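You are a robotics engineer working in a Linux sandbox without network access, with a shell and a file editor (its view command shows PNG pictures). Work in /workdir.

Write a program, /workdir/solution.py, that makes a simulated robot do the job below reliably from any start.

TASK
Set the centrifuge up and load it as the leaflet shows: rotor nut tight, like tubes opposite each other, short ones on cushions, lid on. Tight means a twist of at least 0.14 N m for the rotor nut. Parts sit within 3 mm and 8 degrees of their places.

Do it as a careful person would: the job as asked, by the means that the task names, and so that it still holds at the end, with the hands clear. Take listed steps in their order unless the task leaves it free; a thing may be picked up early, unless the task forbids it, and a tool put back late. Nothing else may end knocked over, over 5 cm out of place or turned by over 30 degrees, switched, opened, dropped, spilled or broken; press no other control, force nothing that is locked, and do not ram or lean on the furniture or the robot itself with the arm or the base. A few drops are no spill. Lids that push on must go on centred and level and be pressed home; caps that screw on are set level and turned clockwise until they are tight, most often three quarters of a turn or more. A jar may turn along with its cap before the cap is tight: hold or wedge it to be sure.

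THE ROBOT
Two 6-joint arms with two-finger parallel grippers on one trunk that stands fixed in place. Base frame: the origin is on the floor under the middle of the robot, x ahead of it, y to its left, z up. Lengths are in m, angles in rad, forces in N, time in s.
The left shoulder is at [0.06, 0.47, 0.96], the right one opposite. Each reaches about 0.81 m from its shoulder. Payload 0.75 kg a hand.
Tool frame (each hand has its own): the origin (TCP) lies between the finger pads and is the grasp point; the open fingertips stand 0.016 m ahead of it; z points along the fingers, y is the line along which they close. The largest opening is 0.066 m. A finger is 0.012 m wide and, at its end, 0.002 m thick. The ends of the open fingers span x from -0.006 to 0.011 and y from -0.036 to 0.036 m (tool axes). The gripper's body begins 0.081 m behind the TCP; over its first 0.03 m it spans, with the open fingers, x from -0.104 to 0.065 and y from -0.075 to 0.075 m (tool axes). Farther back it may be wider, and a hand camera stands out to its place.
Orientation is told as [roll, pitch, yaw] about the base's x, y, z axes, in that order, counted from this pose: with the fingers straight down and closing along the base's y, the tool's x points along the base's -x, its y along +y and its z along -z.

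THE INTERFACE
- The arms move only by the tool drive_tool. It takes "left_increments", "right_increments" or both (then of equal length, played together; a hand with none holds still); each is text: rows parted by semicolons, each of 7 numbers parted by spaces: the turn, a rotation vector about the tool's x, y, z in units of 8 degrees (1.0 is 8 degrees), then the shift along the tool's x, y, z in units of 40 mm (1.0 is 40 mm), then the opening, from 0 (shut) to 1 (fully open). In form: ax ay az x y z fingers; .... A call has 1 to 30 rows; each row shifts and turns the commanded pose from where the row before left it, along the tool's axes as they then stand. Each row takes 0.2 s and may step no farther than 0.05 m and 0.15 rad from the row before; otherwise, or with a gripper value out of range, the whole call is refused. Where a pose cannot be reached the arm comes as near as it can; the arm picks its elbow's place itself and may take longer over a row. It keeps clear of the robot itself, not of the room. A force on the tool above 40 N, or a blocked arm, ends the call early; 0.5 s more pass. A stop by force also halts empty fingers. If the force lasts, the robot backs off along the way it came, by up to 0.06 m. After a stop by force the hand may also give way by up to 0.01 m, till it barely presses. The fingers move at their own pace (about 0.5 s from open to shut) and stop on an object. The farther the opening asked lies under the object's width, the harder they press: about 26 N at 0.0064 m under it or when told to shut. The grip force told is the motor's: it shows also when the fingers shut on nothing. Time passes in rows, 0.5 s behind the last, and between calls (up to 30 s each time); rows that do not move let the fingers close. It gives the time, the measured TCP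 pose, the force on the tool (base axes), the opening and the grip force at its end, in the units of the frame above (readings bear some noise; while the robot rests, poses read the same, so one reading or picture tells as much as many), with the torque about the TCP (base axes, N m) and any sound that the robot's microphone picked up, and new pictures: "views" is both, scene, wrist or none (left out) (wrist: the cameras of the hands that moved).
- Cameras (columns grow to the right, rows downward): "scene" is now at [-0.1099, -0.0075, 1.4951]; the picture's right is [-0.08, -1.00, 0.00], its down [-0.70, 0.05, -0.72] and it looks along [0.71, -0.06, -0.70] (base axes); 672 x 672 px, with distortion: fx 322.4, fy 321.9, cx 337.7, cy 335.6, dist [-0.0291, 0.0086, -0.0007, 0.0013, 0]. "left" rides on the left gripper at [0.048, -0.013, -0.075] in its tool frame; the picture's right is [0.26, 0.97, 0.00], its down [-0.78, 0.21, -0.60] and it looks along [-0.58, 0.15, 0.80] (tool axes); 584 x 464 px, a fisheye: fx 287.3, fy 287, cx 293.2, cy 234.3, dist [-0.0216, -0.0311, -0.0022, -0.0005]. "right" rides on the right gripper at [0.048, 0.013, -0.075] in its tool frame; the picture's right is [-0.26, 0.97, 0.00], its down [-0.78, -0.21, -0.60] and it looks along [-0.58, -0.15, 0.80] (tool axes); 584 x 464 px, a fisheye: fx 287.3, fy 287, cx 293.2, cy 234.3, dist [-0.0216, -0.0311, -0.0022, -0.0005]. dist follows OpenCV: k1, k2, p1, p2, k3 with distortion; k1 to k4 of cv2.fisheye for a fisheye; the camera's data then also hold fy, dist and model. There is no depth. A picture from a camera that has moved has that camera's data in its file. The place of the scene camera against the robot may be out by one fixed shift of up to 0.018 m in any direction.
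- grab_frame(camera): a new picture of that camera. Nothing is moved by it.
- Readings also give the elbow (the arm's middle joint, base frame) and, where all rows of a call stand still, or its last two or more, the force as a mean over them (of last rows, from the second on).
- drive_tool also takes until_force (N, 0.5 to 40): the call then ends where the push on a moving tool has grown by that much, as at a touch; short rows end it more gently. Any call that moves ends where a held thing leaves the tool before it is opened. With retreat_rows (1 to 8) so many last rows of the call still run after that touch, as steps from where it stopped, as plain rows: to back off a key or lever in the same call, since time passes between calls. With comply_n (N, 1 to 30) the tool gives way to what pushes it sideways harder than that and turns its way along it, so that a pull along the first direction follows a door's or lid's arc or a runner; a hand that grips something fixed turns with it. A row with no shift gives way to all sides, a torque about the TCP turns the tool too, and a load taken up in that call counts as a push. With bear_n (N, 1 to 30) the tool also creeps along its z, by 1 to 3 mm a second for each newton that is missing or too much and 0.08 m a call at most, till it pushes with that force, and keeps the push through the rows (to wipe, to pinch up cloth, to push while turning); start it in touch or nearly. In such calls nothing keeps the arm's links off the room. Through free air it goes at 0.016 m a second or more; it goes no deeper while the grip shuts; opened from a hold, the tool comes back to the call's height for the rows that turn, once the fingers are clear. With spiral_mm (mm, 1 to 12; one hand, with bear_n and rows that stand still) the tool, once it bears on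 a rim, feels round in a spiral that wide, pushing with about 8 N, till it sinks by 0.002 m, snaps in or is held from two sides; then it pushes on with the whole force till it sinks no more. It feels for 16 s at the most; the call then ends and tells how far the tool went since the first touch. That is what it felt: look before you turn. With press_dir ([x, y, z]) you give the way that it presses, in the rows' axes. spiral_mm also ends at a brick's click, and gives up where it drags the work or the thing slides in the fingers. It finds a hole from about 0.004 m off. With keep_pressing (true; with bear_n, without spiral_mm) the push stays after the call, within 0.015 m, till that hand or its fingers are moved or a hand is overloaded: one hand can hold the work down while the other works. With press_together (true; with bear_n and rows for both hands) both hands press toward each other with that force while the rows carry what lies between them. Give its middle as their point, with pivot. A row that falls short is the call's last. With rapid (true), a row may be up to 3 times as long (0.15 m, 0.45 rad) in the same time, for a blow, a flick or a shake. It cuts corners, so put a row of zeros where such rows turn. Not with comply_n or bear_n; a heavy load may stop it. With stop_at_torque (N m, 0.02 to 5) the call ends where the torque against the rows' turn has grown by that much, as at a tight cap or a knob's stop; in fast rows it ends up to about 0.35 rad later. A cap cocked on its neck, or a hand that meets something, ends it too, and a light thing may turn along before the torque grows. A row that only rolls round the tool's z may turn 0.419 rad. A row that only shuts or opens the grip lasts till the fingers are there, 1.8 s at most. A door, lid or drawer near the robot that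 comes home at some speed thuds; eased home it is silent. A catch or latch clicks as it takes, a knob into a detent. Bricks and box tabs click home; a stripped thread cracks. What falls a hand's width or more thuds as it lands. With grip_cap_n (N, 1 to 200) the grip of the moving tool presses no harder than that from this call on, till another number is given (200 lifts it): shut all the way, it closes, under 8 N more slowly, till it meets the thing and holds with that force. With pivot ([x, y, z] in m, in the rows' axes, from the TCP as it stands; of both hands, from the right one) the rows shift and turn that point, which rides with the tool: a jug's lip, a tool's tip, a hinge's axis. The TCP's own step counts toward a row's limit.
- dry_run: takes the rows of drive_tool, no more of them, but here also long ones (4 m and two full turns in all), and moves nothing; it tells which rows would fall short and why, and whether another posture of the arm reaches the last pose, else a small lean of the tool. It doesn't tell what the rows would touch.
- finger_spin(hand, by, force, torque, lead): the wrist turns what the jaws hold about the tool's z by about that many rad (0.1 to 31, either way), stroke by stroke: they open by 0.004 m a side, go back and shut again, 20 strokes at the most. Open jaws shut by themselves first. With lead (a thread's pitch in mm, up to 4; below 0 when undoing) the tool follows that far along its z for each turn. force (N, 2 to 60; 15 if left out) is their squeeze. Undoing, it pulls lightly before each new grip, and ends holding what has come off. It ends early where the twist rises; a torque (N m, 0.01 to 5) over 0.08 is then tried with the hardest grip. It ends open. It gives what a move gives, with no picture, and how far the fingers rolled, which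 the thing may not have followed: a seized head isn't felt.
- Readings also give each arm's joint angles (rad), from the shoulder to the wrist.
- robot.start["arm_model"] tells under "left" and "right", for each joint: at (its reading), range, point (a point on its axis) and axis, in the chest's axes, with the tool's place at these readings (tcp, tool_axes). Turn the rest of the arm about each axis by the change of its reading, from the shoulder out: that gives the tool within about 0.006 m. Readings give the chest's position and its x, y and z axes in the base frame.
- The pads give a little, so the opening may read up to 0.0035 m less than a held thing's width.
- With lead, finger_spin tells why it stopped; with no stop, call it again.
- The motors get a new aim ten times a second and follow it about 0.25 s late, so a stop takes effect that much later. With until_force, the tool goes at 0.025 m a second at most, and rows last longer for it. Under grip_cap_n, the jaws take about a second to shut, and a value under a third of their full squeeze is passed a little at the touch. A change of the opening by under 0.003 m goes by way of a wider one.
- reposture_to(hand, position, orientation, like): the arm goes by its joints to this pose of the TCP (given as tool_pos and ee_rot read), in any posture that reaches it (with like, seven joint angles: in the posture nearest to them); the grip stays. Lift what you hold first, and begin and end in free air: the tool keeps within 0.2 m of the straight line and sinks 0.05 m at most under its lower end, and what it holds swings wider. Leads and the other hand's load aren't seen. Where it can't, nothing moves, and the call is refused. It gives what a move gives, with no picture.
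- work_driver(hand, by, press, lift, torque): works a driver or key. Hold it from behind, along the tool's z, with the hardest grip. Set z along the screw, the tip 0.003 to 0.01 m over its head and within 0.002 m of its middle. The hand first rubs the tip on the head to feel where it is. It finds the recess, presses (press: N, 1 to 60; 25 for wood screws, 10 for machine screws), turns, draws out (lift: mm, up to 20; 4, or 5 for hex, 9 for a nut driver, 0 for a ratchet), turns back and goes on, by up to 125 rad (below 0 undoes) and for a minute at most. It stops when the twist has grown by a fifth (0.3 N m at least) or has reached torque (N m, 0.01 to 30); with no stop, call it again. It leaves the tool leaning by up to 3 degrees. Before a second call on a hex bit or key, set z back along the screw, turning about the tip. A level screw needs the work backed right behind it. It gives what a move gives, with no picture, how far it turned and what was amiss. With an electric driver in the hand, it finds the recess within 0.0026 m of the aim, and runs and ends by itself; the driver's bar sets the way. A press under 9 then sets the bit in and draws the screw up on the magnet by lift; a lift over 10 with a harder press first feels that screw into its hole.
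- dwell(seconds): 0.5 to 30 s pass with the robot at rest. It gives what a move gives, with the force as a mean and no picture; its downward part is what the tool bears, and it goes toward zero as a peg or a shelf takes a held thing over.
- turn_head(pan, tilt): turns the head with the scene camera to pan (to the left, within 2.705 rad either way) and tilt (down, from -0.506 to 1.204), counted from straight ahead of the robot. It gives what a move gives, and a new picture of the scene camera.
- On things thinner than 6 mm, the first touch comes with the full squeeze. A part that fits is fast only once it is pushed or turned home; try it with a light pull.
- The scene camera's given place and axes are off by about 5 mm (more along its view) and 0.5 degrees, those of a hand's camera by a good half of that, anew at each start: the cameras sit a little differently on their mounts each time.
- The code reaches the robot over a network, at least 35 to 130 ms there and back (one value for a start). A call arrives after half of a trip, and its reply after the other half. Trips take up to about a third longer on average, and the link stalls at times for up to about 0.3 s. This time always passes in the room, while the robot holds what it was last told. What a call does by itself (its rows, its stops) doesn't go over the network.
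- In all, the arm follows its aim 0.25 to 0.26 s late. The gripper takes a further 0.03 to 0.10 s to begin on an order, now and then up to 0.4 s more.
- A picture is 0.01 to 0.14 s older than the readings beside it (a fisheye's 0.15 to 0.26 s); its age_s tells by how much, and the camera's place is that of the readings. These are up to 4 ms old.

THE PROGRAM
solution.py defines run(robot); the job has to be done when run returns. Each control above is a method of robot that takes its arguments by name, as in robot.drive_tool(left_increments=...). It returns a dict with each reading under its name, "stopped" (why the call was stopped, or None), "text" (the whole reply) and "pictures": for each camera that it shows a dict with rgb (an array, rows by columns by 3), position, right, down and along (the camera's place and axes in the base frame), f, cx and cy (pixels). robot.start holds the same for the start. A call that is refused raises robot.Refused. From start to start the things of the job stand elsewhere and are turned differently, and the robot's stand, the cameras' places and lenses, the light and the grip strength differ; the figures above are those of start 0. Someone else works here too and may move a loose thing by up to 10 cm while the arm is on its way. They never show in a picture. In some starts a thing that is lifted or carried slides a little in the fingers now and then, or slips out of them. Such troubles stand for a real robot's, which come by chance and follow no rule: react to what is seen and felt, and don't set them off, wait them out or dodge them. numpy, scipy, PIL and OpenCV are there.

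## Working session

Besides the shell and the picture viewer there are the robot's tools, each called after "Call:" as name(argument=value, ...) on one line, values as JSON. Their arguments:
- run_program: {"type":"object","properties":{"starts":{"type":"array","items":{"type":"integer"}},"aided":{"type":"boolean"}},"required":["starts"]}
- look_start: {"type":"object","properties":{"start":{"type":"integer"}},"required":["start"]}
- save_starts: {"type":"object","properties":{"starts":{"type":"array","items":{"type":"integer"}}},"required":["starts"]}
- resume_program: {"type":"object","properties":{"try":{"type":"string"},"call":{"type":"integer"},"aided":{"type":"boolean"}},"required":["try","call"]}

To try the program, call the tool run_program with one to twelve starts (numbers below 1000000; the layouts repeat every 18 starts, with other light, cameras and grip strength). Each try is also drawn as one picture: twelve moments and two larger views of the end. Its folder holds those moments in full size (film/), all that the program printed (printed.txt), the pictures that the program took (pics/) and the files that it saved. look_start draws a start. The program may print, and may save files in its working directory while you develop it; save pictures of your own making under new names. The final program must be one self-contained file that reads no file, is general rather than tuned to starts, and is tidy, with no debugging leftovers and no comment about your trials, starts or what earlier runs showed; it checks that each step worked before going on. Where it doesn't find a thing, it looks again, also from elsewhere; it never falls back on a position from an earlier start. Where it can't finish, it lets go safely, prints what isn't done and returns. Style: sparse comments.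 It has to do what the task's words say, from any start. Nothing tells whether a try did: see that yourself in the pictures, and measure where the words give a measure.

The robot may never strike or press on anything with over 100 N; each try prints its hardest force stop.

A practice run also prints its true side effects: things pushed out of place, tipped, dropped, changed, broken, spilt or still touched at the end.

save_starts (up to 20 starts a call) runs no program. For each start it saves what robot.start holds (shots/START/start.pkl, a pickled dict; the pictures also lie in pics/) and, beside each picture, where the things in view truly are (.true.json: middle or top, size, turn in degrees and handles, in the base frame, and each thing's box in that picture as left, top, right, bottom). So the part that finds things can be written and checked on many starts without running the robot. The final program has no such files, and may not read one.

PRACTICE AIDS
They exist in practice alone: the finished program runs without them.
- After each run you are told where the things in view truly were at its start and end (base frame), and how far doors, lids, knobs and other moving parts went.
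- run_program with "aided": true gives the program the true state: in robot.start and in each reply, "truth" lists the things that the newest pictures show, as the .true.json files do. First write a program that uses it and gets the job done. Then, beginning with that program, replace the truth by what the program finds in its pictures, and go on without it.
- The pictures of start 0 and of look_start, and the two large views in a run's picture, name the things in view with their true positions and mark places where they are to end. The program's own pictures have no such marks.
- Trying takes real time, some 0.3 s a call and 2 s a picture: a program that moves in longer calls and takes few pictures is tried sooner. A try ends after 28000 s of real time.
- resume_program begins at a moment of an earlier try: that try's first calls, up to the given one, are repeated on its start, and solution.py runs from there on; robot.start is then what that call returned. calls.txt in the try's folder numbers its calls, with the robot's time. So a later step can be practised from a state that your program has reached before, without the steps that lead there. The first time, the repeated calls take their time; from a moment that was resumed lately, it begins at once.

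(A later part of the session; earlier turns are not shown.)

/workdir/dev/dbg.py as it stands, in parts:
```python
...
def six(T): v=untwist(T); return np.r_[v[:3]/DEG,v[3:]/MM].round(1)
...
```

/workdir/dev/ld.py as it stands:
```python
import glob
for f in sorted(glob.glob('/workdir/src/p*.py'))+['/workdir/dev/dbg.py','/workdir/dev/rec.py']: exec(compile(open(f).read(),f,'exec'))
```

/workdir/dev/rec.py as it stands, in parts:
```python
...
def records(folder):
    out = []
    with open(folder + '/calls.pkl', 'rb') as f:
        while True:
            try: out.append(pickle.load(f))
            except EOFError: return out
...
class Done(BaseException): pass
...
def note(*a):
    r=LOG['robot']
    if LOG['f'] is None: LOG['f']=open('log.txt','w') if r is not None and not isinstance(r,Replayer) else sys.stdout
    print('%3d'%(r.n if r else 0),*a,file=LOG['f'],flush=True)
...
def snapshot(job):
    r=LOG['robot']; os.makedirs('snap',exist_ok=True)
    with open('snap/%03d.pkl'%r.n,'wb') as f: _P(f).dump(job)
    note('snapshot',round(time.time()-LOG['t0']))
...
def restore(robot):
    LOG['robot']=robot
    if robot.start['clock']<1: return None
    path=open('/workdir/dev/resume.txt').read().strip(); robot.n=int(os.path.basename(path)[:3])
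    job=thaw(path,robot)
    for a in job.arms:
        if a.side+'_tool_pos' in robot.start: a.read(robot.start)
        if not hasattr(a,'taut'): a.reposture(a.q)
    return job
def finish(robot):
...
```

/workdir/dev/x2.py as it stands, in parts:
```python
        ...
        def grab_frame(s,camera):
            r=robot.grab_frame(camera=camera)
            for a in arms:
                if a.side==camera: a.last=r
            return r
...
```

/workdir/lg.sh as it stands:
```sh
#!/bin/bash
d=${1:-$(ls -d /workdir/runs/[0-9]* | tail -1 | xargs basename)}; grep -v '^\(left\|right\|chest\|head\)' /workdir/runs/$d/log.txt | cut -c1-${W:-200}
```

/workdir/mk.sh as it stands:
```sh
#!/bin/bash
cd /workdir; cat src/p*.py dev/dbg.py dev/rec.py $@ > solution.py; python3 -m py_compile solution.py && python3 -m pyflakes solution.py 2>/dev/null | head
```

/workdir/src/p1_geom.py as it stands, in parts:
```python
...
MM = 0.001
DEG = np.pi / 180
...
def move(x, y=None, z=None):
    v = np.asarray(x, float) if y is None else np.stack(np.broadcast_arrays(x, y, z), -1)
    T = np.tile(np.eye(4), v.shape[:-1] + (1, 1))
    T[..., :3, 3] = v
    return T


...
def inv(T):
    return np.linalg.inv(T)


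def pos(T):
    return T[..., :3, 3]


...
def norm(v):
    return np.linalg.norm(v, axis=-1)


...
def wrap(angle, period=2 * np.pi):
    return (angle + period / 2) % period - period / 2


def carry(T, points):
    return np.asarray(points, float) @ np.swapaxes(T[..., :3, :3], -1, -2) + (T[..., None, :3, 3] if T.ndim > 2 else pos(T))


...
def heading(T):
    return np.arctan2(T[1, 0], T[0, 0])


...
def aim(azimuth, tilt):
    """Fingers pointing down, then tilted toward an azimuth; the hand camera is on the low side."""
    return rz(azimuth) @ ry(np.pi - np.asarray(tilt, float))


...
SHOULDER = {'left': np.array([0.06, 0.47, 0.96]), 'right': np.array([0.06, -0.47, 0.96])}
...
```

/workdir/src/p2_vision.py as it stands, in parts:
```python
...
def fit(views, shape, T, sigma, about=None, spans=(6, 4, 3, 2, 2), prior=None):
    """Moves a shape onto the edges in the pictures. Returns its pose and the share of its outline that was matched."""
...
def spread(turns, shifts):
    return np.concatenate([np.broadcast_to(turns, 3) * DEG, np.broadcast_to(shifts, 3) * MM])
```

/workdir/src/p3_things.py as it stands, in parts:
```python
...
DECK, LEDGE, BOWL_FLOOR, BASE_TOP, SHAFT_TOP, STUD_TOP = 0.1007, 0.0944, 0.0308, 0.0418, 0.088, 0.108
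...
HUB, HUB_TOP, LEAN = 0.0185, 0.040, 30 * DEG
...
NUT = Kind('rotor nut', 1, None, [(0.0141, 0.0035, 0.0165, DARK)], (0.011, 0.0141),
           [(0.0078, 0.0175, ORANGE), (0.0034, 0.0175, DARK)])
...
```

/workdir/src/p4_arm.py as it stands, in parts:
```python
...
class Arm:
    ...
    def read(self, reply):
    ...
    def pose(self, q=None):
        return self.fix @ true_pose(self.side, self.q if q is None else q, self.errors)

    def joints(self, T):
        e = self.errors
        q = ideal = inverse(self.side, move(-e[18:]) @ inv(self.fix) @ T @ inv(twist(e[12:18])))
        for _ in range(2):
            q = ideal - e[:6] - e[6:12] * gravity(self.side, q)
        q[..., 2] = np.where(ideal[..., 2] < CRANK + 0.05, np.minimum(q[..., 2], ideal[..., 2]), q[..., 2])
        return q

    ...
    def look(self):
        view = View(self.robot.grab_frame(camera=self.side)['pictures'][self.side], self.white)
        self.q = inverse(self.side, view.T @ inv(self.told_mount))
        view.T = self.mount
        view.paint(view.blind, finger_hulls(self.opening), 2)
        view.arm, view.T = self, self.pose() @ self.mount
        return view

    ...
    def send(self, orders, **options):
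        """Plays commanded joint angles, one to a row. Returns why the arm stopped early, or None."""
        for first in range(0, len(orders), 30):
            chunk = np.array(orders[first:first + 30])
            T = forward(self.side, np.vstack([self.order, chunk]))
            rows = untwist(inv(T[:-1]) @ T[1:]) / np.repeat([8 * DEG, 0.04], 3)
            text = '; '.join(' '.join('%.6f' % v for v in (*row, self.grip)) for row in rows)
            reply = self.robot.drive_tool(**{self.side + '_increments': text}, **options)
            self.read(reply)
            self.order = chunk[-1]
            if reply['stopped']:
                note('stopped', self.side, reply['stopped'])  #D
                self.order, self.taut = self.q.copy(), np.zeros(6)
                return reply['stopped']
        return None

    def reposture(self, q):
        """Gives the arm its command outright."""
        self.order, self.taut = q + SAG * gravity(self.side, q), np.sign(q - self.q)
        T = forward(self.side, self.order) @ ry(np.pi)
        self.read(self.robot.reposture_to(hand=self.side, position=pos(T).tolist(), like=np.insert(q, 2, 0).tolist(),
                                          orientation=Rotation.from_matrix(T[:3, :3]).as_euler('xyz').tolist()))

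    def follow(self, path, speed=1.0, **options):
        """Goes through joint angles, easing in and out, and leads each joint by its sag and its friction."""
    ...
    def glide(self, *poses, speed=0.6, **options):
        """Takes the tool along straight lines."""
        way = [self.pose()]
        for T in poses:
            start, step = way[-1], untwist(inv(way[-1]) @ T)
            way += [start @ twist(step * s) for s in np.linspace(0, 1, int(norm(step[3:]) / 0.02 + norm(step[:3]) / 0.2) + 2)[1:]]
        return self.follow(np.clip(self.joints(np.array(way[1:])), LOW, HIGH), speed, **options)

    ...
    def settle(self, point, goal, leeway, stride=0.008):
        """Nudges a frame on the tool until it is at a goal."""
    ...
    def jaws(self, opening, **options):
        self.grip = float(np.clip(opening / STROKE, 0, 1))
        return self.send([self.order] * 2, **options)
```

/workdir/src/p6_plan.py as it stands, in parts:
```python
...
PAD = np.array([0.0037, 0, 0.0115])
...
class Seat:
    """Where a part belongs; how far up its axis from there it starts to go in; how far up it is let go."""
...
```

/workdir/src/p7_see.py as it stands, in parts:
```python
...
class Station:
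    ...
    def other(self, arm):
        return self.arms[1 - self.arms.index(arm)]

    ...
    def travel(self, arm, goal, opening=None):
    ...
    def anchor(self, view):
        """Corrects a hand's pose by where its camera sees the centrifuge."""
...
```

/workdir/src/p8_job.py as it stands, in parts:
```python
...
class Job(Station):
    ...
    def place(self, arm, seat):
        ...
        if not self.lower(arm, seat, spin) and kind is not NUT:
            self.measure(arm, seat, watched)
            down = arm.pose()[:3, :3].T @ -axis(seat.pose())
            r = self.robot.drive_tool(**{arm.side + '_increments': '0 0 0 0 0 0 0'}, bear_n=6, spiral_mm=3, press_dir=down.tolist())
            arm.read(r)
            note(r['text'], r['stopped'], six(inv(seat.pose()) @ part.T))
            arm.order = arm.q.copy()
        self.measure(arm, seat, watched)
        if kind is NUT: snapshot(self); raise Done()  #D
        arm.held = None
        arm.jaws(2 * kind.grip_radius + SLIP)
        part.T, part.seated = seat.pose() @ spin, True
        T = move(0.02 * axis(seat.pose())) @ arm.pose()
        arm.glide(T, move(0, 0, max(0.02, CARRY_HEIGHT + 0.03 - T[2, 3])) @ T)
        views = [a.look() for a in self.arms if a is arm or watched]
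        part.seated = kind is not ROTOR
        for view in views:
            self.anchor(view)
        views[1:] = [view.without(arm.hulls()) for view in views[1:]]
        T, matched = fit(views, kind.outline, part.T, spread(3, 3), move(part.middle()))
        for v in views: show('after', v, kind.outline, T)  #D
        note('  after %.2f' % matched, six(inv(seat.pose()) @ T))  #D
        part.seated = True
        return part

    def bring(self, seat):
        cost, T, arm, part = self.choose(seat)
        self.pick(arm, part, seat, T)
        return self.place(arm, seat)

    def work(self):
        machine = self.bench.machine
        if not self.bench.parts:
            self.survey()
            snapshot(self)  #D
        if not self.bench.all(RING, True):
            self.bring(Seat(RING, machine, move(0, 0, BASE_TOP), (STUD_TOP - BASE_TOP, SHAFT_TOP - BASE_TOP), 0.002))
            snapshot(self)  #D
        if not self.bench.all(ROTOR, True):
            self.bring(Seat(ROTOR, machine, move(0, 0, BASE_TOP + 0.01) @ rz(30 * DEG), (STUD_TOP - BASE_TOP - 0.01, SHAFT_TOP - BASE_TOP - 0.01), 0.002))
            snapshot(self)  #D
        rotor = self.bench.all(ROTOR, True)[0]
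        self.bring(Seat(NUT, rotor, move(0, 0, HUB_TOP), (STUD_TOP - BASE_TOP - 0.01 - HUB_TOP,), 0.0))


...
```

```bash
cd /workdir; ./lg.sh; cat runs/018_start7/printed.txt | head -20
```

```text
164 start [ -0.   -2.3 114.7] yaw 134.8 [ 2.6 -1.5 12.3] [0.24 0.15 0.03] 0.0
165 []
165 [-0.63, -0.16, 0.17, 0.26, 0.32, 0.34, 0.35, 0.32, 0.27, 0.18, -0.15, -0.62, -1.03]
166 turned [  3.5  -8.2 141.8] yaw 74.7 [-7.8  7.6 -1.1] [-0.07 -0.09  0.05] 0.0
167 []
168 open [  3.5  -8.4 141.3] yaw 74.8 [ 2.3 -3.1  0.2] [ 0.04 -0.05  0.01] 41.9
169    settle [  0.4  -0.3   2.3  -3.6  -3.9 -13.7] [ 3.9 -6.3 -0.3]
170    settle [  0.3  -0.2   1.4  -5.4  -2.5 -23. ] [-2.8  4.4 -1.5]
171    settle [ -1.    0.4   0.7  -2.3   0.2 -17.1] [-1.7  2.5 -0.7]
172    settle [ -1.3   0.3   0.3  -1.2  -0.5 -13.3] [-0.2  0.3  0.9]
173    settle [-2.4  0.2  0.2  0.9  1.2 -5.1] [0.  0.4 1.5]
174    settle [-2.3  0.2  0.5  1.2  0.1 -0.2] [ 0.4 -1.7  1.6]
174 back [  0.8  -1.4 141.7] yaw -165.7 [ 0.4 -1.7  1.6] [0.09 0.05 0.01] 41.9
175 shut [ -0.5   1.6 118.9] yaw -166.0 [ 5.5 -6.6 -1. ] [0.09 0.05 0.  ] 0.0
176 mid [  4.4  -5.6 146.9] yaw -165.7 [-1.2  1.3  0.8] [-0.02 -0.04  0.01] 0.0
177 turned [ -3.   -6.1 106.4] yaw 134.5 [ 6.3 -8.3 -0.6] [ 0.08 -0.01  0.03] 0.0
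178 []
179 open [-18.9 -20.3 107.3] yaw 133.2 [-5.8 -8.3 -4.2] [-0.23  0.03  0.02] 40.8
180    settle [-2.5  1.  -6.3  0.6 -6.2  8.5] [-2.   3.4  2.1]
181    settle [-3.9  1.4 -3.7  3.7 -1.5  8. ] [-2.   2.3 -0.5]
182    settle [-3.8  1.  -3.5  2.1 -1.8  4.3] [0.9 1.6 0.7]
183    settle [-4.4  0.7 -2.   1.6  0.   4. ] [-0.5 -0.6 -0.5]
184    settle [-4.4  0.7 -1.   1.7  0.4  4. ] [-1.1  1.5 -0.1]
185    settle [-4.5  0.5 -0.2  1.1  0.7  4.2] [0.2 0.5 0. ]
186    settle [-4.6  0.6 -0.   1.2  0.9  3.9] [0.2 0.5 0.4]
187    settle [-4.5  0.6 -0.   1.2  0.9  3.7] [ 0.8 -0.9 -1. ]
188    settle [-4.6  0.4 -0.1  0.3  1.2  3.3] [ 0.6 -1.2 -0.6]
189 back [  1.6  -0.3 103.1] yaw -165.3 [-0.3 -0.6 -2.3] [0.13 0.04 0.07] 42.3
190 shut [  1.8  -1.2 102.9] yaw -165.2 [ 0.5 -1.1  0.1] [-0.3  -0.08  0.  ] 5.9
191 mid [  1.9  -1.2 102.9] yaw -165.2 [ 0.1 -0.2 -0.3] [-0.26 -0.06  0.01] 5.9
192 turned [  1.9  -1.8 102. ] yaw 136.8 [ 6.2 -4.6  7.3] [-0.14  0.29  0.06] 5.4
193 []
194 open [  1.8  -1.9 101.9] yaw 136.9 [ 3.4 -3.7  0.9] [0.12 0.07 0.03] 42.4
195    settle [-3.1  1.6 -2.1  0.5 -3.1 -0.5] [-1.5  0.9  0.7]
196    settle [-3.3  1.6 -1.3 -0.  -1.8 -2.5] [0.5 0.2 1.4]
197    settle [-3.8  1.3 -0.8 -0.9 -0.3 -0.7] [-0.7  0.7  1.3]
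197 back [  2.7  -1.3 102.8] yaw -164.3 [-0.7  0.7  1.3] [-0.12 -0.04 -0.02] 42.4
198 shut [  3.   -0.8 102.6] yaw -164.6 [0.4 0.9 4.9] [-0.31  0.02 -0.03] 5.8
199 stopped left stopped in row 4 (left hand): the torque grew by the amount asked; the commanded pose is now the measured one
199 mid [-12.1  14.   97.4] yaw -163.8 [-17.8  24.6   1.4] [-0.15 -0.05  0.04] 7.0
200 []
200 snapshot 171
200 end: 200 calls 5 pics, 171 s, 60 s waiting
```

View /workdir/runs/018_start7/film.png

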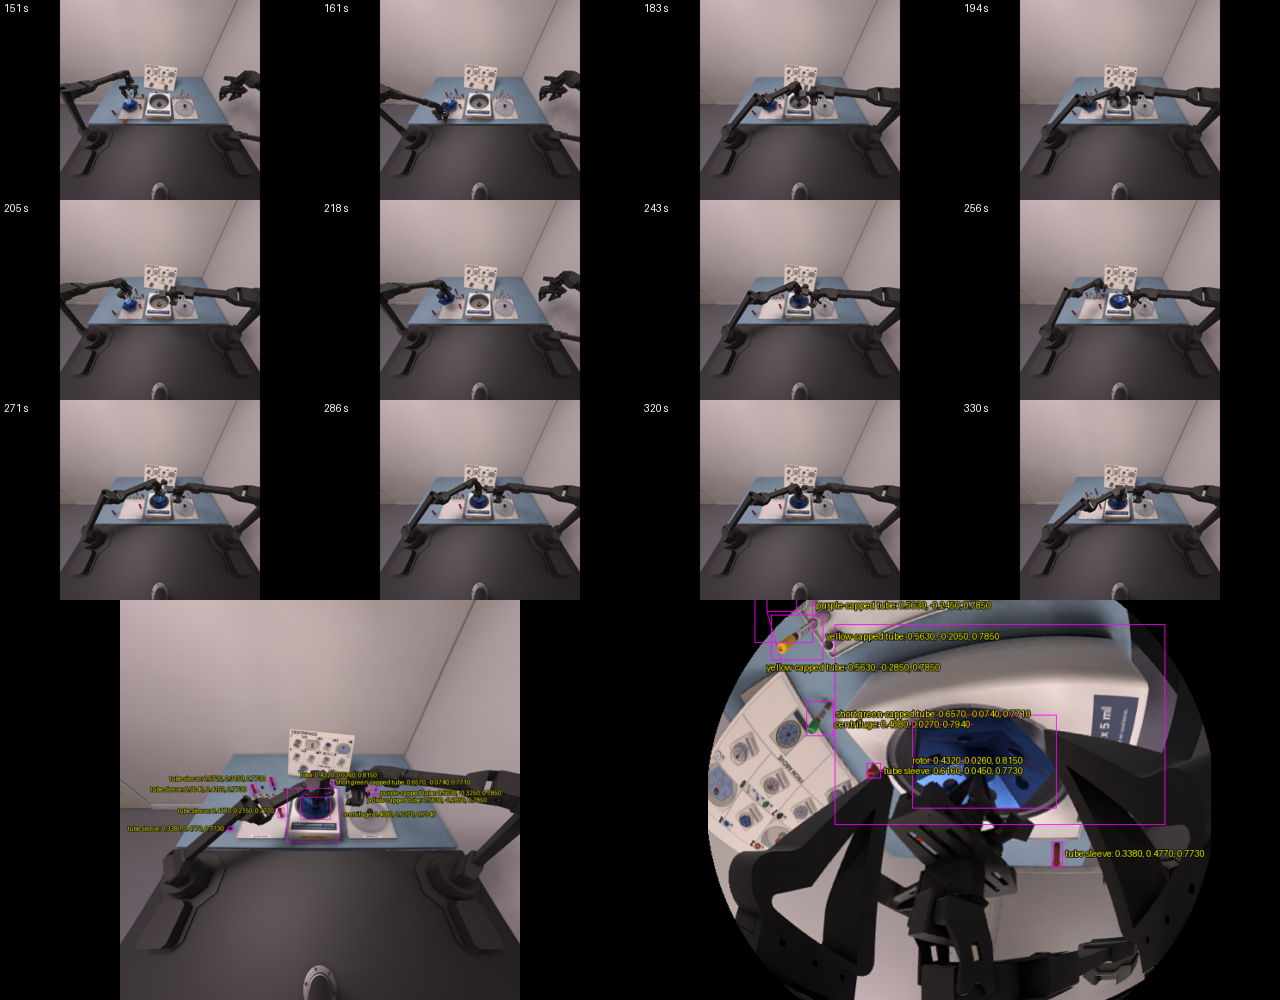

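```bash
cd /workdir; cat > dev/k1.py <<'EOF'
exec(open('/workdir/dev/ld.py').read())
L=records('/workdir/runs/017_start7')
for i,(n,kw,r) in enumerate(L):
    if i>len(L)-26 and 'left_opening' in r: print(i,n,r['clock'],r['left_opening'],r['left_gripper_force'],r['left_tool_pos'],r.get('stopped'))
L=records('/workdir/runs/018_start7')
for i,(n,kw,r) in enumerate(L[:16]):
    if 'left_opening' in r: print(i,n,r['clock'],r['left_opening'],r['left_gripper_force'],r['left_tool_pos'],r['left_joint angles'],r.get('stopped'), len(kw.get('left_increments','').split(';')))
print(L[2][1]); print(L[2][2]['text'])
print(L[12][1]); print(L[12][2]['text'])
EOF
python3 dev/k1.py; sed -n '135,175p' runs/018_start7/calls.txt
```

```text
82 drive_tool 263.1 0.0425 0.1 [0.6204, 0.2225, 0.7617] None
83 drive_tool 264.2 0.027 28.3 [0.6215, 0.2227, 0.7621] None
84 drive_tool 266.8 0.027 28.5 [0.6232, 0.2197, 0.9075] None
85 drive_tool 270.6 0.027 28.2 [0.4457, 0.003, 0.9095] None
86 drive_tool 273.1 0.027 27.9 [0.4453, 0.003, 0.9099] None
87 drive_tool 274.3 0.027 28.1 [0.4445, 0.0052, 0.8912] None
90 drive_tool 275.8 0.027 27.6 [0.4443, 0.0046, 0.8901] None
91 drive_tool 276.6 0.027 27.9 [0.4429, 0.0067, 0.8844] None
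92 drive_tool 277.4 0.027 27.8 [0.4425, 0.006, 0.8795] None
93 drive_tool 278.2 0.027 28.5 [0.4424, 0.0063, 0.8762] None
94 drive_tool 278.9 0.027 28.0 [0.442, 0.0067, 0.8711] None
95 drive_tool 279.7 0.027 28.0 [0.4429, 0.0077, 0.8686] None
96 drive_tool 280.5 0.027 27.9 [0.4431, 0.0074, 0.8684] None
97 drive_tool 281.3 0.027 28.4 [0.443, 0.0072, 0.8681] None
98 drive_tool 282.0 0.027 27.8 [0.4437, 0.0056, 0.8683] None
99 drive_tool 282.8 0.027 28.6 [0.4431, 0.0056, 0.867] None
100 drive_tool 283.6 0.027 28.0 [0.443, 0.0065, 0.8631] None
101 drive_tool 284.4 0.027 27.5 [0.4431, 0.0065, 0.8618] None
102 drive_tool 285.1 0.027 28.3 [0.4437, 0.0063, 0.8588] None
103 drive_tool 285.9 0.027 28.3 [0.4438, 0.0064, 0.8587] None
104 drive_tool 286.7 0.027 27.8 [0.4438, 0.0064, 0.8587] None
0 start 283.2 0.0 21.5 [0.4438, 0.0043, 0.8647] [0.894, 0.834, 0.0, 0.932, -0.04, 1.138, 0.061] None 1
2 drive_tool 286.5 0.0 21.6 [0.445, -0.0021, 0.8914] [0.827, 0.944, 0.0, 0.632, 0.183, 1.412, -1.077] None 12
4 drive_tool 288.2 0.0419 0.0 [0.445, -0.0023, 0.8909] [0.827, 0.946, 0.0, 0.634, 0.183, 1.41, -1.075] None 2
5 drive_tool 293.2 0.0419 0.0 [0.4478, 0.0032, 0.9058] [0.951, 1.063, 0.0, 0.354, -0.225, 1.632, 1.087] None 22
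6 drive_tool 294.1 0.0419 0.0 [0.4472, 0.0043, 0.9152] [0.951, 1.079, 0.0, 0.29, -0.227, 1.681, 1.093] None 1
7 drive_tool 294.9 0.0419 0.1 [0.445, 0.0066, 0.9088] [0.951, 1.103, 0.0, 0.264, -0.227, 1.707, 1.105] None 1
8 drive_tool 295.7 0.0419 0.0 [0.4449, 0.006, 0.9048] [0.953, 1.138, 0.0, 0.208, -0.232, 1.733, 1.108] None 1
9 drive_tool 296.6 0.0419 0.0 [0.4444, 0.0077, 0.8963] [0.955, 1.127, 0.0, 0.257, -0.239, 1.712, 1.119] None 1
10 drive_tool 297.4 0.0419 0.1 [0.4454, 0.0068, 0.8915] [0.955, 1.126, 0.0, 0.276, -0.239, 1.691, 1.119] None 1
11 drive_tool 298.7 0.0 21.9 [0.4443, 0.0097, 0.8686] [0.955, 1.131, 0.0, 0.346, -0.243, 1.651, 1.129] None 2
12 drive_tool 299.5 0.0 21.8 [0.4487, 0.0027, 0.8968] [0.955, 1.14, 0.0, 0.234, -0.243, 1.691, 1.112] None 14
13 drive_tool 302.5 0.0 22.1 [0.4412, 0.0001, 0.8561] [0.901, 0.906, 0.0, 0.817, -0.033, 1.241, 0.058] None 12
15 drive_tool 303.8 0.0408 0.0 [0.4248, -0.0133, 0.857] [0.925, 0.906, 0.0, 0.817, -0.003, 1.239, 0.051] None 2
{'left_increments': '0.045649 -0.081312 0.307115 -0.194191 0.036829 -0.293314 0.000000; 0.116789 -0.105135 0.633438 -0.223578 0.023612 -0.366315 0.000000; 0.157009 -0.056716 0.698513 -0.067456 -0.001256 -0.089254 0.000000; 0.184384 -0.021492 0.793866 -0.000587 -0.008525 -0.010506 0.000000; 0.187436 -0.017915 0.801282 0.005559 -0.009863 -0.001371 0.000000; 0.190507 -0.017387 0.813452 0.006006 -0.010347 -0.001388 0.000000; 0.192713 -0.016200 0.821815 0.006351 -0.010814 -0.001314 0.000000; 0.192700 -0.017404 0.821800 0.006247 -0.011405 -0.001542 0.000000; 0.192674 -0.018563 0.821783 0.006170 -0.012099 -0.001762 0.000000; 0.125367 -0.010941 0.534145 0.003711 -0.008017 -0.000984 0.000000; 0.057596 -0.007241 0.246581 0.001755 -0.004340 -0.000736 0.000000; 0.000000 -0.000000 0.000000 -0.000000 0.000000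 0.000000 0.000000'}
clock: 286.5
left_tool_pos: [0.445, -0.0021, 0.8914]
left_ee_rot: [0.045, -0.234, -1.894]
left_ft_force: [-7.8, 7.6, -1.1]
left_wrist_torque: [-0.07, -0.09, 0.05]
left_opening: 0.0
left_gripper_force: 21.6
left_joint angles: [0.827, 0.944, 0.0, 0.632, 0.183, 1.412, -1.077]
left_elbow: [0.248, 0.2671, 1.088]
right_tool_pos: [0.3811, -0.1201, 0.9467]
right_ee_rot: [-0.29, -0.333, 1.585]
right_ft_force: [0.1, 0.8, -0.4]
right_wrist_torque: [-0.07, -0.03, 0.02]
right_opening: 0.0661
right_gripper_force: 0.0
right_joint angles: [0.826, 0.185, 0.0, 1.785, 0.012, 0.735, -0.719]
right_elbow: [0.1381, -0.3878, 1.2455]
left joints allow a turn about the tool's z of: [1.92, -4.014]
chest position: [-0.0001, -0.0001, 0.9599]
chest axes: [[1.0, 0.0, 0.0], [0.0, 1.0, 0.0], [0.0, 0.0, 1.0]]
head pan, tilt: [0.0, 0.85]
{'left_increments': '0.253002 -0.111610 0.082930 -0.145416 -0.179945 -0.199005 0.000000; 0.497839 -0.240497 0.165046 -0.291372 -0.330542 -0.402142 0.000000; 0.062273 0.075627 0.291713 -0.032843 0.133092 -0.319554 0.000000; 0.049495 0.090488 0.339031 0.032273 0.197583 -0.273488 0.000000; 0.193062 -0.016631 0.824088 0.005543 -0.011886 -0.000466 0.000000; 0.192855 -0.017811 0.824110 0.005620 -0.011241 -0.000644 0.000000; 0.192560 -0.019091 0.824146 0.005468 -0.010871 -0.000855 0.000000; 0.192228 -0.018806 0.824217 0.005120 -0.010730 -0.000872 0.000000; 0.191938 -0.017342 0.824321 0.004937 -0.010540 -0.000734 0.000000; 0.191414 -0.018315 0.824423 0.004884 -0.010155 -0.000915 0.000000; 0.190432 -0.019142 0.822175 0.004769 -0.009833 -0.001090 0.000000; 0.122638 -0.010757 0.529606 0.003155 -0.006287 -0.000511 0.000000; 0.056154 -0.007385 0.243682 0.001070 -0.002895 -0.000545 0.000000; 0.000000 0.000000 0.000000 0.000000 0.000000 0.000000 0.000000', 'stop_at_torque':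 0.4}
clock: 299.5
left_tool_pos: [0.4487, 0.0027, 0.8968]
left_ee_rot: [0.033, -0.25, 0.192]
left_ft_force: [-1.2, 1.3, 0.8]
left_wrist_torque: [-0.02, -0.04, 0.01]
left_opening: 0.0
left_gripper_force: 21.8
left_joint angles: [0.955, 1.14, 0.0, 0.234, -0.243, 1.691, 1.112]
left_elbow: [0.2344, 0.227, 1.0329]
left hand out of reach, approached as far as the arm can: row 1 (row 1: the arm is stretched; short by 0.004 m and 0.0 rad)
right_tool_pos: [0.3812, -0.1203, 0.9468]
right_ee_rot: [-0.29, -0.333, 1.585]
right_ft_force: [0.3, 0.4, -0.1]
right_wrist_torque: [-0.03, 0.02, 0.01]
right_opening: 0.0661
right_gripper_force: 0.1
right_joint angles: [0.824, 0.185, 0.0, 1.785, 0.012, 0.735, -0.719]
right_elbow: [0.1381, -0.3878, 1.2455]
left joints allow a turn about the tool's z of: [4.014, -1.92]
chest position: [-0.0001, -0.0001, 0.9599]
chest axes: [[1.0, 0.0, 0.0], [0.0, 1.0, 0.0], [0.0, 0.0, 1.0]]
head pan, tilt: [0.0, 0.85]
135 255.3 s grab_frame
136 256.2 s drive_tool
137 257.0 s drive_tool
138 257.8 s drive_tool
139 258.5 s drive_tool
140 259.3 s drive_tool
141 260.5 s drive_tool
142 263.1 s drive_tool
143 266.9 s drive_tool
144 269.4 s drive_tool
145 270.5 s drive_tool
146 270.6 s grab_frame
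147 270.8 s grab_frame
148 272.1 s drive_tool
149 272.8 s drive_tool
150 273.6 s drive_tool
151 274.4 s drive_tool
152 275.2 s drive_tool
153 275.9 s drive_tool
154 276.7 s drive_tool
155 277.5 s drive_tool
156 278.3 s drive_tool
157 279.0 s drive_tool
158 279.8 s drive_tool
159 280.6 s drive_tool
160 281.4 s drive_tool
161 282.1 s drive_tool
162 282.9 s drive_tool
163 283.0 s grab_frame
164 283.2 s grab_frame
165 283.4 s grab_frame
166 286.5 s drive_tool
167 286.5 s grab_frame
168 288.2 s drive_tool
169 293.2 s drive_tool
170 294.1 s drive_tool
171 294.9 s drive_tool
172 295.7 s drive_tool
173 296.6 s drive_tool
174 297.4 s drive_tool
175 298.7 s drive_tool
```

```bash
cd /workdir; ls runs/018_start7/pics | tail -20; ls runs/017_start7/pics | tail -12; ls runs/018_start7/film
```

```text
195_right.json
195_right.png
196_right.json
196_right.png
199_right.json
199_right.png
211_right.json
211_right.png
227_right.json
227_right.png
234_right.json
234_right.png
160_left.json
160_left.png
163_left.json
163_left.png
176_left.json
176_left.png
177_right.json
177_right.png
193_left.json
193_left.png
194_right.json
194_right.png
00_151s.png
01_161s.png
02_183s.png
03_194s.png
04_205s.png
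05_218s.png
06_243s.png
07_256s.png
08_271s.png
09_286s.png
10_320s.png
11_330s.png
```

```bash
cd /workdir; ls runs/018_start7/pics | grep png; python3 - <<'EOF'
import cv2,numpy as np,glob
fs=['runs/017_start7/pics/193_left.png','runs/017_start7/pics/194_right.png','runs/018_start7/pics/195_right.png','runs/018_start7/pics/199_right.png']
ims=[cv2.imread(f)[::-1,::-1] for f in fs]
cv2.imwrite('v/a.png',np.vstack([np.hstack(ims[:2]),np.hstack(ims[2:])]))
EOF
```

```text
195_right.png
196_right.png
199_right.png
211_right.png
227_right.png
234_right.png
```

View /workdir/v/a.png

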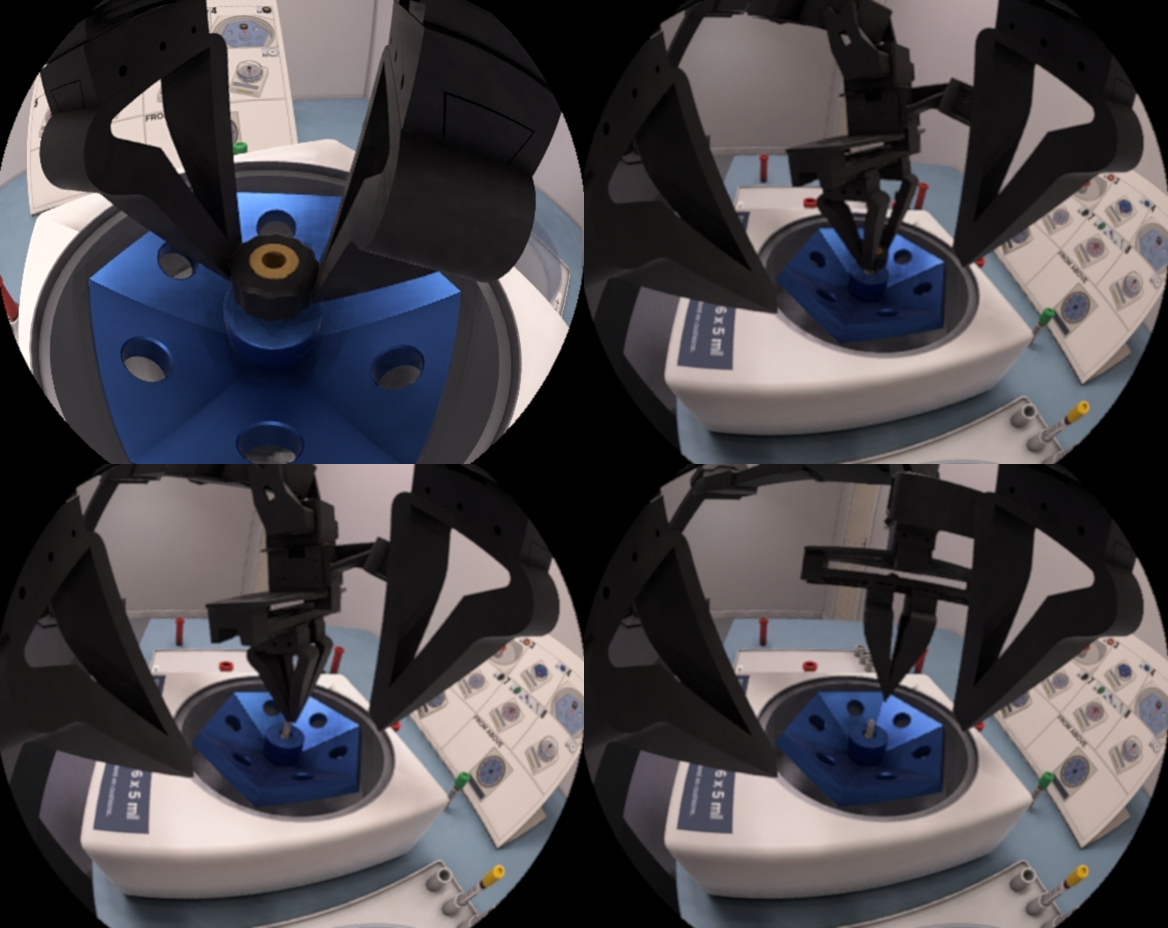

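```bash
cd /workdir; python3 - <<'EOF'
import re
p='src/p8_job.py'; s=open(p).read()
s=s.replace("        if kind is NUT: snapshot(self); raise Done()  #D\n","")
s=s.replace('''    def bring(self, seat):''','''    def tighten(self, nut):
        spindle = pos(self.bench.machine.T)
        arm = min(self.arms, key=lambda a: norm(spindle - SHOULDER[a.side]))
        x, y, _ = spindle - SHOULDER[arm.side]

        def tool(angle, z):
            return move(*spindle[:2], z + NUT.grip_height) @ aim(np.arctan2(y, x) + angle, 25 * DEG) @ move(-PAD)

        arc, z = np.linspace(50, -50, 11) * DEG, nut.T[2, 3]
        self.travel(arm, arm.joints(tool(arc[0], z + 0.06)), 0.044)
        arm.glide(tool(arc[0], z + 0.03))
        view = arm.look()
        self.anchor(view)
        for stroke in range(14):
            arm.settle(move(PAD), tool(arc[0], z) @ move(PAD), spread(3, [1, 1, 1.2]), 0.012)
            arm.jaws(0)
            def st(tag):  #D
                T = inv(self.bench.machine.T) @ arm.pose() @ move(PAD)  #D
                note(tag, (pos(T)/MM).round(1), 'yaw %.1f'%(heading(T)/DEG), arm.force, arm.torque, '%.1f'%(arm.opening/MM))  #D
            st('shut')
            stopped = arm.follow(arm.joints(np.array([tool(a, z - 0.002) for a in arc[1:]])), 0.8, stop_at_torque=0.2)
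            st('turned')
            r = self.robot.grab_frame(camera=self.other(arm).side)
            note([(t['name'], t['centre'], t['yaw']) for t in r['truth'] if t['name'] in ('rotor', 'rotor nut') or 'nut' in t['name']])
            if stopped:
                for k in range(4):
                    T = inv(tool(0, z)) @ arm.pose()
                    a = wrap(heading(arm.pose() @ inv(tool(0, z))))
                    arm.follow(arm.joints(np.array([tool(a - 3 * DEG * (k + 1), z)])))
                    st('more')
                break
            z = carry(arm.pose(), PAD)[2] - NUT.grip_height
            arm.jaws(0.044)
            arm.glide(*(tool(a, z) for a in arc[::-1]), speed=1)
        arm.jaws(0.044)
        st('open')
        arm.glide(move(0, 0, 0.06) @ arm.pose())
        view = arm.look()
        self.anchor(view)
        T, matched = fit([view], NUT.outline, nut.T, spread(1, [1, 1, 6]))
        note('nut', matched, six(inv(self.bench.machine.T) @ T))

    def bring(self, seat):''')
s=s.replace("""        self.bring(Seat(NUT, rotor, move(0, 0, HUB_TOP), (STUD_TOP - BASE_TOP - 0.01 - HUB_TOP,), 0.0))
""","""        nut = self.bring(Seat(NUT, rotor, move(0, 0, HUB_TOP), (STUD_TOP - BASE_TOP - 0.01 - HUB_TOP,), 0.0))
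        snapshot(self)  #D
        self.tighten(nut)
        snapshot(self)  #D
""")
s=s.replace("""        part.seated = True
        return part""","""        part.seated = True
        if kind is NUT: part.T = move(0, 0, 0.007) @ part.T
        return part""")
open(p,'w').write(s)
p='dev/rec.py'; s=open(p).read()
s=s.replace("        if not hasattr(a,'taut'): a.reposture(a.q)\n","        a.reposture(a.q)\n")
open(p,'w').write(s)
p='src/p4_arm.py'; s=open(p).read()
s=s.replace("""            if reply['stopped']:
""","""            if 'out of reach' in reply['text']: note('REACH', [l for l in reply['text'].split('\\n') if 'out of reach' in l])  #D
            if reply['stopped']:
""")
open(p,'w').write(s)
EOF
echo /workdir/runs/017_start7/snap/130.pkl > dev/resume.txt; ./mk.sh
```

```text
(no output)
```

Call:
resume_program(try="017_start7", call=130, aided=true)

```text
start 7: the program ran to its end; ended at 357 s after 65 calls; force stops 0; side effects: none; picture: runs/019_start7/film.png
truly, at the start (base frame, m): centrifuge middle [0.418, 0.011, 0.794], turned -92.0 degrees; damper ring middle [0.258, 0.35, 0.745], turned 110.0 degrees; rotor middle [0.44, 0.335, 0.767], turned -90.0 degrees; tube sleeve middle [0.338, 0.477, 0.773], turned -174.0 degrees; yellow-capped tube middle [0.563, -0.205, 0.785], turned -90.0 degrees; tube sleeve middle [0.672, 0.315, 0.773], turned 0.0 degrees; purple-capped tube middle [0.563, -0.325, 0.785], turned -90.0 degrees; tube sleeve middle [0.616, 0.045, 0.773], turned -65.0 degrees; tube cushion middle [0.633, 0.296, 0.75], turned -47.0 degrees; short green-capped tube middle [0.657, -0.074, 0.771], turned -44.0 degrees; tube sleeve middle [0.604, 0.416, 0.773], turned 31.0 degrees; yellow-capped tube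 middle [0.563, -0.285, 0.785], turned -90.0 degrees; tube sleeve middle [0.417, 0.215, 0.777], turned -115.0 degrees; purple-capped tube middle [0.563, -0.245, 0.785], turned -90.0 degrees; tube sleeve middle [0.563, 0.205, 0.777], turned -90.0 degrees; tube cushion middle [0.647, 0.378, 0.75], turned 141.0 degrees
truly, at the end (base frame, m): centrifuge middle [0.418, 0.011, 0.794], turned -92.0 degrees; rotor middle [0.443, 0.01, 0.815], turned 147.0 degrees; tube sleeve middle [0.338, 0.477, 0.773], turned -174.0 degrees; yellow-capped tube middle [0.563, -0.205, 0.785], turned -90.0 degrees; tube sleeve middle [0.672, 0.315, 0.773], turned 0.0 degrees; purple-capped tube middle [0.563, -0.325, 0.785], turned -90.0 degrees; tube sleeve middle [0.616, 0.045, 0.773], turned -65.0 degrees; short green-capped tube middle [0.657, -0.074, 0.771], turned -44.0 degrees; tube sleeve middle [0.604, 0.416, 0.773], turned 31.0 degrees; yellow-capped tube middle [0.563, -0.285, 0.785], turned -90.0 degrees; tube sleeve middle [0.417, 0.215, 0.777], turned -115.0 degrees; purple-capped tube middle [0.563, -0.245, 0.785], turned -90.0 degrees; tube sleeve middle [0.563, 0.205, 0.777], turned -90.0 degrees; short green-capped tube middle [0.667, -0.285, 0.771], turned -65.0 degrees; centrifuge lid middle [0.415, -0.265, 0.774], turned -90.0 degrees; rotor nut middle [0.443, 0.01, 0.846], turned -159.0 degrees
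```

```bash
cd /workdir; ./lg.sh | grep -v "anchor\|settle\|lower"; cat $(ls -d runs/0* | tail -1)/printed.txt | tail
```

```text
132 options [(np.float64(0.7), 'l'), (np.float64(inf), 'r')]
134 pick rotor nut left 1.0 far 1.00 [  0.   -0.4  -0.1 616.8 224.9 741.1] grip [  21.6 -163.7   -2.8    6.5    0.    22.1] [ 0.48  0.73  1.02 -0.13  1.15  0.48]
137   near 0.86 [ 0.3  0.3 -0.2] [  0.1  -0.4  -0.1 617.1 225.1 740.9]
142   shut 26.9 [  21.1 -163.9   -2.5    6.8    0.5   21.9]
143 place 0.1 [ 0.88  0.78  0.98 -0.02  1.11  0.04]
148   held 0.62 [ 0.4  0.3 -0.1  0.3  0.4 -0.5] to seat [-0.1 -0.5 90.1  1.1  0.1 28.6]
158   held 0.62 [ 0.5 -0.  -0.1  0.  -0.1 -0.2] to seat [-0.1 -0.7 90.2  0.5  0.3  7.1]
162   after 0.82 [ 0.7  0.  90.   0.3  0.2  7.4]
162 snapshot 156
171 shut [  1.7  -0.5 109. ] yaw -178.7 [-0.2 -0.7  1.6] [0.11 0.13 0.03] 26.8
172 turned [  0.6  -1.1 109.3] yaw 82.2 [-4.   2.6  0.6] [ 0.12 -0.02  0.08] 26.6
173 [('rotor', [0.443, 0.01, 0.815], 147.0)]
176 shut [ -0.2  -0.5 109.5] yaw -178.6 [0.3 0.5 2.3] [0.12 0.14 0.  ] 26.9
177 turned [  0.9   0.5 109.5] yaw 82.0 [-6.4  6.   1.9] [ 0.1  -0.13  0.05] 26.9
178 [('rotor', [0.443, 0.01, 0.815], 147.0)]
181 shut [  0.1  -0.6 110.6] yaw -178.5 [-2.6  5.2  0.2] [-0.05 -0.09  0.  ] 26.6
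182 turned [  1.    0.2 110.6] yaw 82.2 [-7.1  7.4  1.4] [ 0.06 -0.2   0.04] 26.6
183 [('rotor', [0.443, 0.01, 0.815], 147.0)]
186 shut [  0.1  -0.6 112. ] yaw -178.6 [-3.4  5.1  0.5] [-0.11 -0.1  -0.05] 26.4
187 stopped left stopped in row 6 (left hand): the torque grew by the amount asked; the commanded pose is now the measured one
187 turned [  0.3  -0.2 112.4] yaw 159.2 [-1.1 -0.6 -5. ] [ 0.22 -0.04 -0.06] 26.4
188 [('rotor', [0.443, 0.01, 0.815], 147.0)]
189 more [  0.2  -0.4 112.5] yaw 157.0 [ 4.  -6.  -4.8] [ 0.25 -0.08  0.06] 26.4
190 more [  0.3  -0.3 112.5] yaw 151.8 [ 4.4 -7.  -4.2] [0.32 0.14 0.05] 26.4
191 more [  0.3  -0.2 112.6] yaw 143.4 [ 3.2 -5.5 -4.7] [ 0.3  -0.11  0.06] 26.4
192 more [  0.1  -0.2 112.6] yaw 132.2 [ 3.7 -4.2 -6.1] [ 0.35 -0.03  0.  ] 26.4
193 open [  1.2  -1.2 120.6] yaw 132.1 [ 1.9 -1.9 -0.3] [ 0.09  0.05 -0.01] 44.6
195 nut 0.9540229885057471 [ -0.1  -0.1 -60.   -0.4  -0.3  98.1]
195 snapshot 256
195 end: 195 calls 14 pics, 256 s, 145 s waiting
```

```bash
cd /workdir; python3 - <<'EOF'
p='src/p8_job.py'; s=open(p).read()
a=s.index("        for stroke in range(14):"); b=s.index("        arm.jaws(0.044)\n        st('open')")
s=s[:a]+'''        def st(tag):  #D
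            T = inv(self.bench.machine.T) @ arm.pose() @ move(PAD)  #D
            note(tag, (pos(T)/MM).round(1), 'yaw %.1f'%(heading(T)/DEG), arm.force, arm.torque, '%.1f'%(arm.opening/MM))  #D
        z = nut.T[2, 3] - 0.005
        for stroke in range(36):
            arm.settle(move(PAD), tool(arc[0], z) @ move(PAD), spread(3, [1.2, 1.2, 1.5]), 0.012)
            arm.jaws(0)
            stopped = arm.follow(arm.joints(np.array([tool(a, z - 0.001) for a in arc[1:]])), 0.6, stop_at_torque=0.3)
            st('turned')
            if stroke % 4 == 3 or stopped:
                r = self.robot.grab_frame(camera=self.other(arm).side)
                note([(t['name'], t['centre'], t['yaw']) for t in r['truth'] if t['name'] in ('rotor', 'rotor nut') or 'nut' in t['name']])
            if stopped:
                a = wrap(heading(arm.pose() @ inv(tool(0, z))))
                for k in range(8):
                    arm.follow(arm.joints(np.array([tool(a - 2 * DEG * (k + 1), z)])))
                    st('more')
                if arm.torque[2] > 0.15:
                    break
            arm.jaws(0.044)
            arm.glide(*(tool(a, z) for a in arc[::-1] if a > wrap(heading(arm.pose() @ inv(tool(0, z))))), speed=1)
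'''+s[b:]
open(p,'w').write(s)
p='src/p4_arm.py'; s=open(p).read()
s=s.replace("""            if reply['stopped']:
""","""            if 'sound' in reply['text'] or 'hear' in reply['text']: note('SOUND', [l for l in reply['text'].split('\\n') if 'sound' in l or 'hear' in l], [k for k in reply if 'left' not in k and 'right' not in k])  #D
            if reply['stopped']:
""")
open(p,'w').write(s)
EOF
./mk.sh
```

```text
(no output)
```

Call:
resume_program(try="017_start7", call=130, aided=true)

```text
start 7: the program ran to its end; ended at 934 s after 248 calls; force stops 0; side effects: none; picture: runs/020_start7/film.png
truly, at the start (base frame, m): centrifuge middle [0.418, 0.011, 0.794], turned -92.0 degrees; damper ring middle [0.258, 0.35, 0.745], turned 110.0 degrees; rotor middle [0.44, 0.335, 0.767], turned -90.0 degrees; tube sleeve middle [0.338, 0.477, 0.773], turned -174.0 degrees; yellow-capped tube middle [0.563, -0.205, 0.785], turned -90.0 degrees; tube sleeve middle [0.672, 0.315, 0.773], turned 0.0 degrees; purple-capped tube middle [0.563, -0.325, 0.785], turned -90.0 degrees; tube sleeve middle [0.616, 0.045, 0.773], turned -65.0 degrees; tube cushion middle [0.633, 0.296, 0.75], turned -47.0 degrees; short green-capped tube middle [0.657, -0.074, 0.771], turned -44.0 degrees; tube sleeve middle [0.604, 0.416, 0.773], turned 31.0 degrees; yellow-capped tube middle [0.563, -0.285, 0.785], turned -90.0 degrees; tube sleeve middle [0.417, 0.215, 0.777], turned -115.0 degrees; purple-capped tube middle [0.563, -0.245, 0.785], turned -90.0 degrees; tube sleeve middle [0.563, 0.205, 0.777], turned -90.0 degrees; tube cushion middle [0.647, 0.378, 0.75], turned 141.0 degrees
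truly, at the end (base frame, m): centrifuge middle [0.418, 0.012, 0.794], turned -92.0 degrees; rotor middle [0.443, 0.011, 0.815], turned 147.0 degrees; tube sleeve middle [0.338, 0.477, 0.773], turned -174.0 degrees; yellow-capped tube middle [0.563, -0.205, 0.785], turned -90.0 degrees; tube sleeve middle [0.672, 0.315, 0.773], turned 0.0 degrees; purple-capped tube middle [0.563, -0.325, 0.785], turned -90.0 degrees; tube sleeve middle [0.616, 0.045, 0.773], turned -65.0 degrees; tube sleeve middle [0.604, 0.416, 0.773], turned 31.0 degrees; yellow-capped tube middle [0.563, -0.285, 0.785], turned -90.0 degrees; tube sleeve middle [0.417, 0.215, 0.777], turned -115.0 degrees; purple-capped tube middle [0.563, -0.245, 0.785], turned -90.0 degrees; tube sleeve middle [0.563, 0.205, 0.777], turned -90.0 degrees; tube cushion middle [0.647, 0.378, 0.75], turned 141.0 degrees; short green-capped tube middle [0.667, -0.285, 0.771], turned -65.0 degrees; centrifuge lid middle [0.415, -0.265, 0.774], turned -90.0 degrees; rotor nut middle [0.443, 0.011, 0.841], turned -170.0 degrees
```

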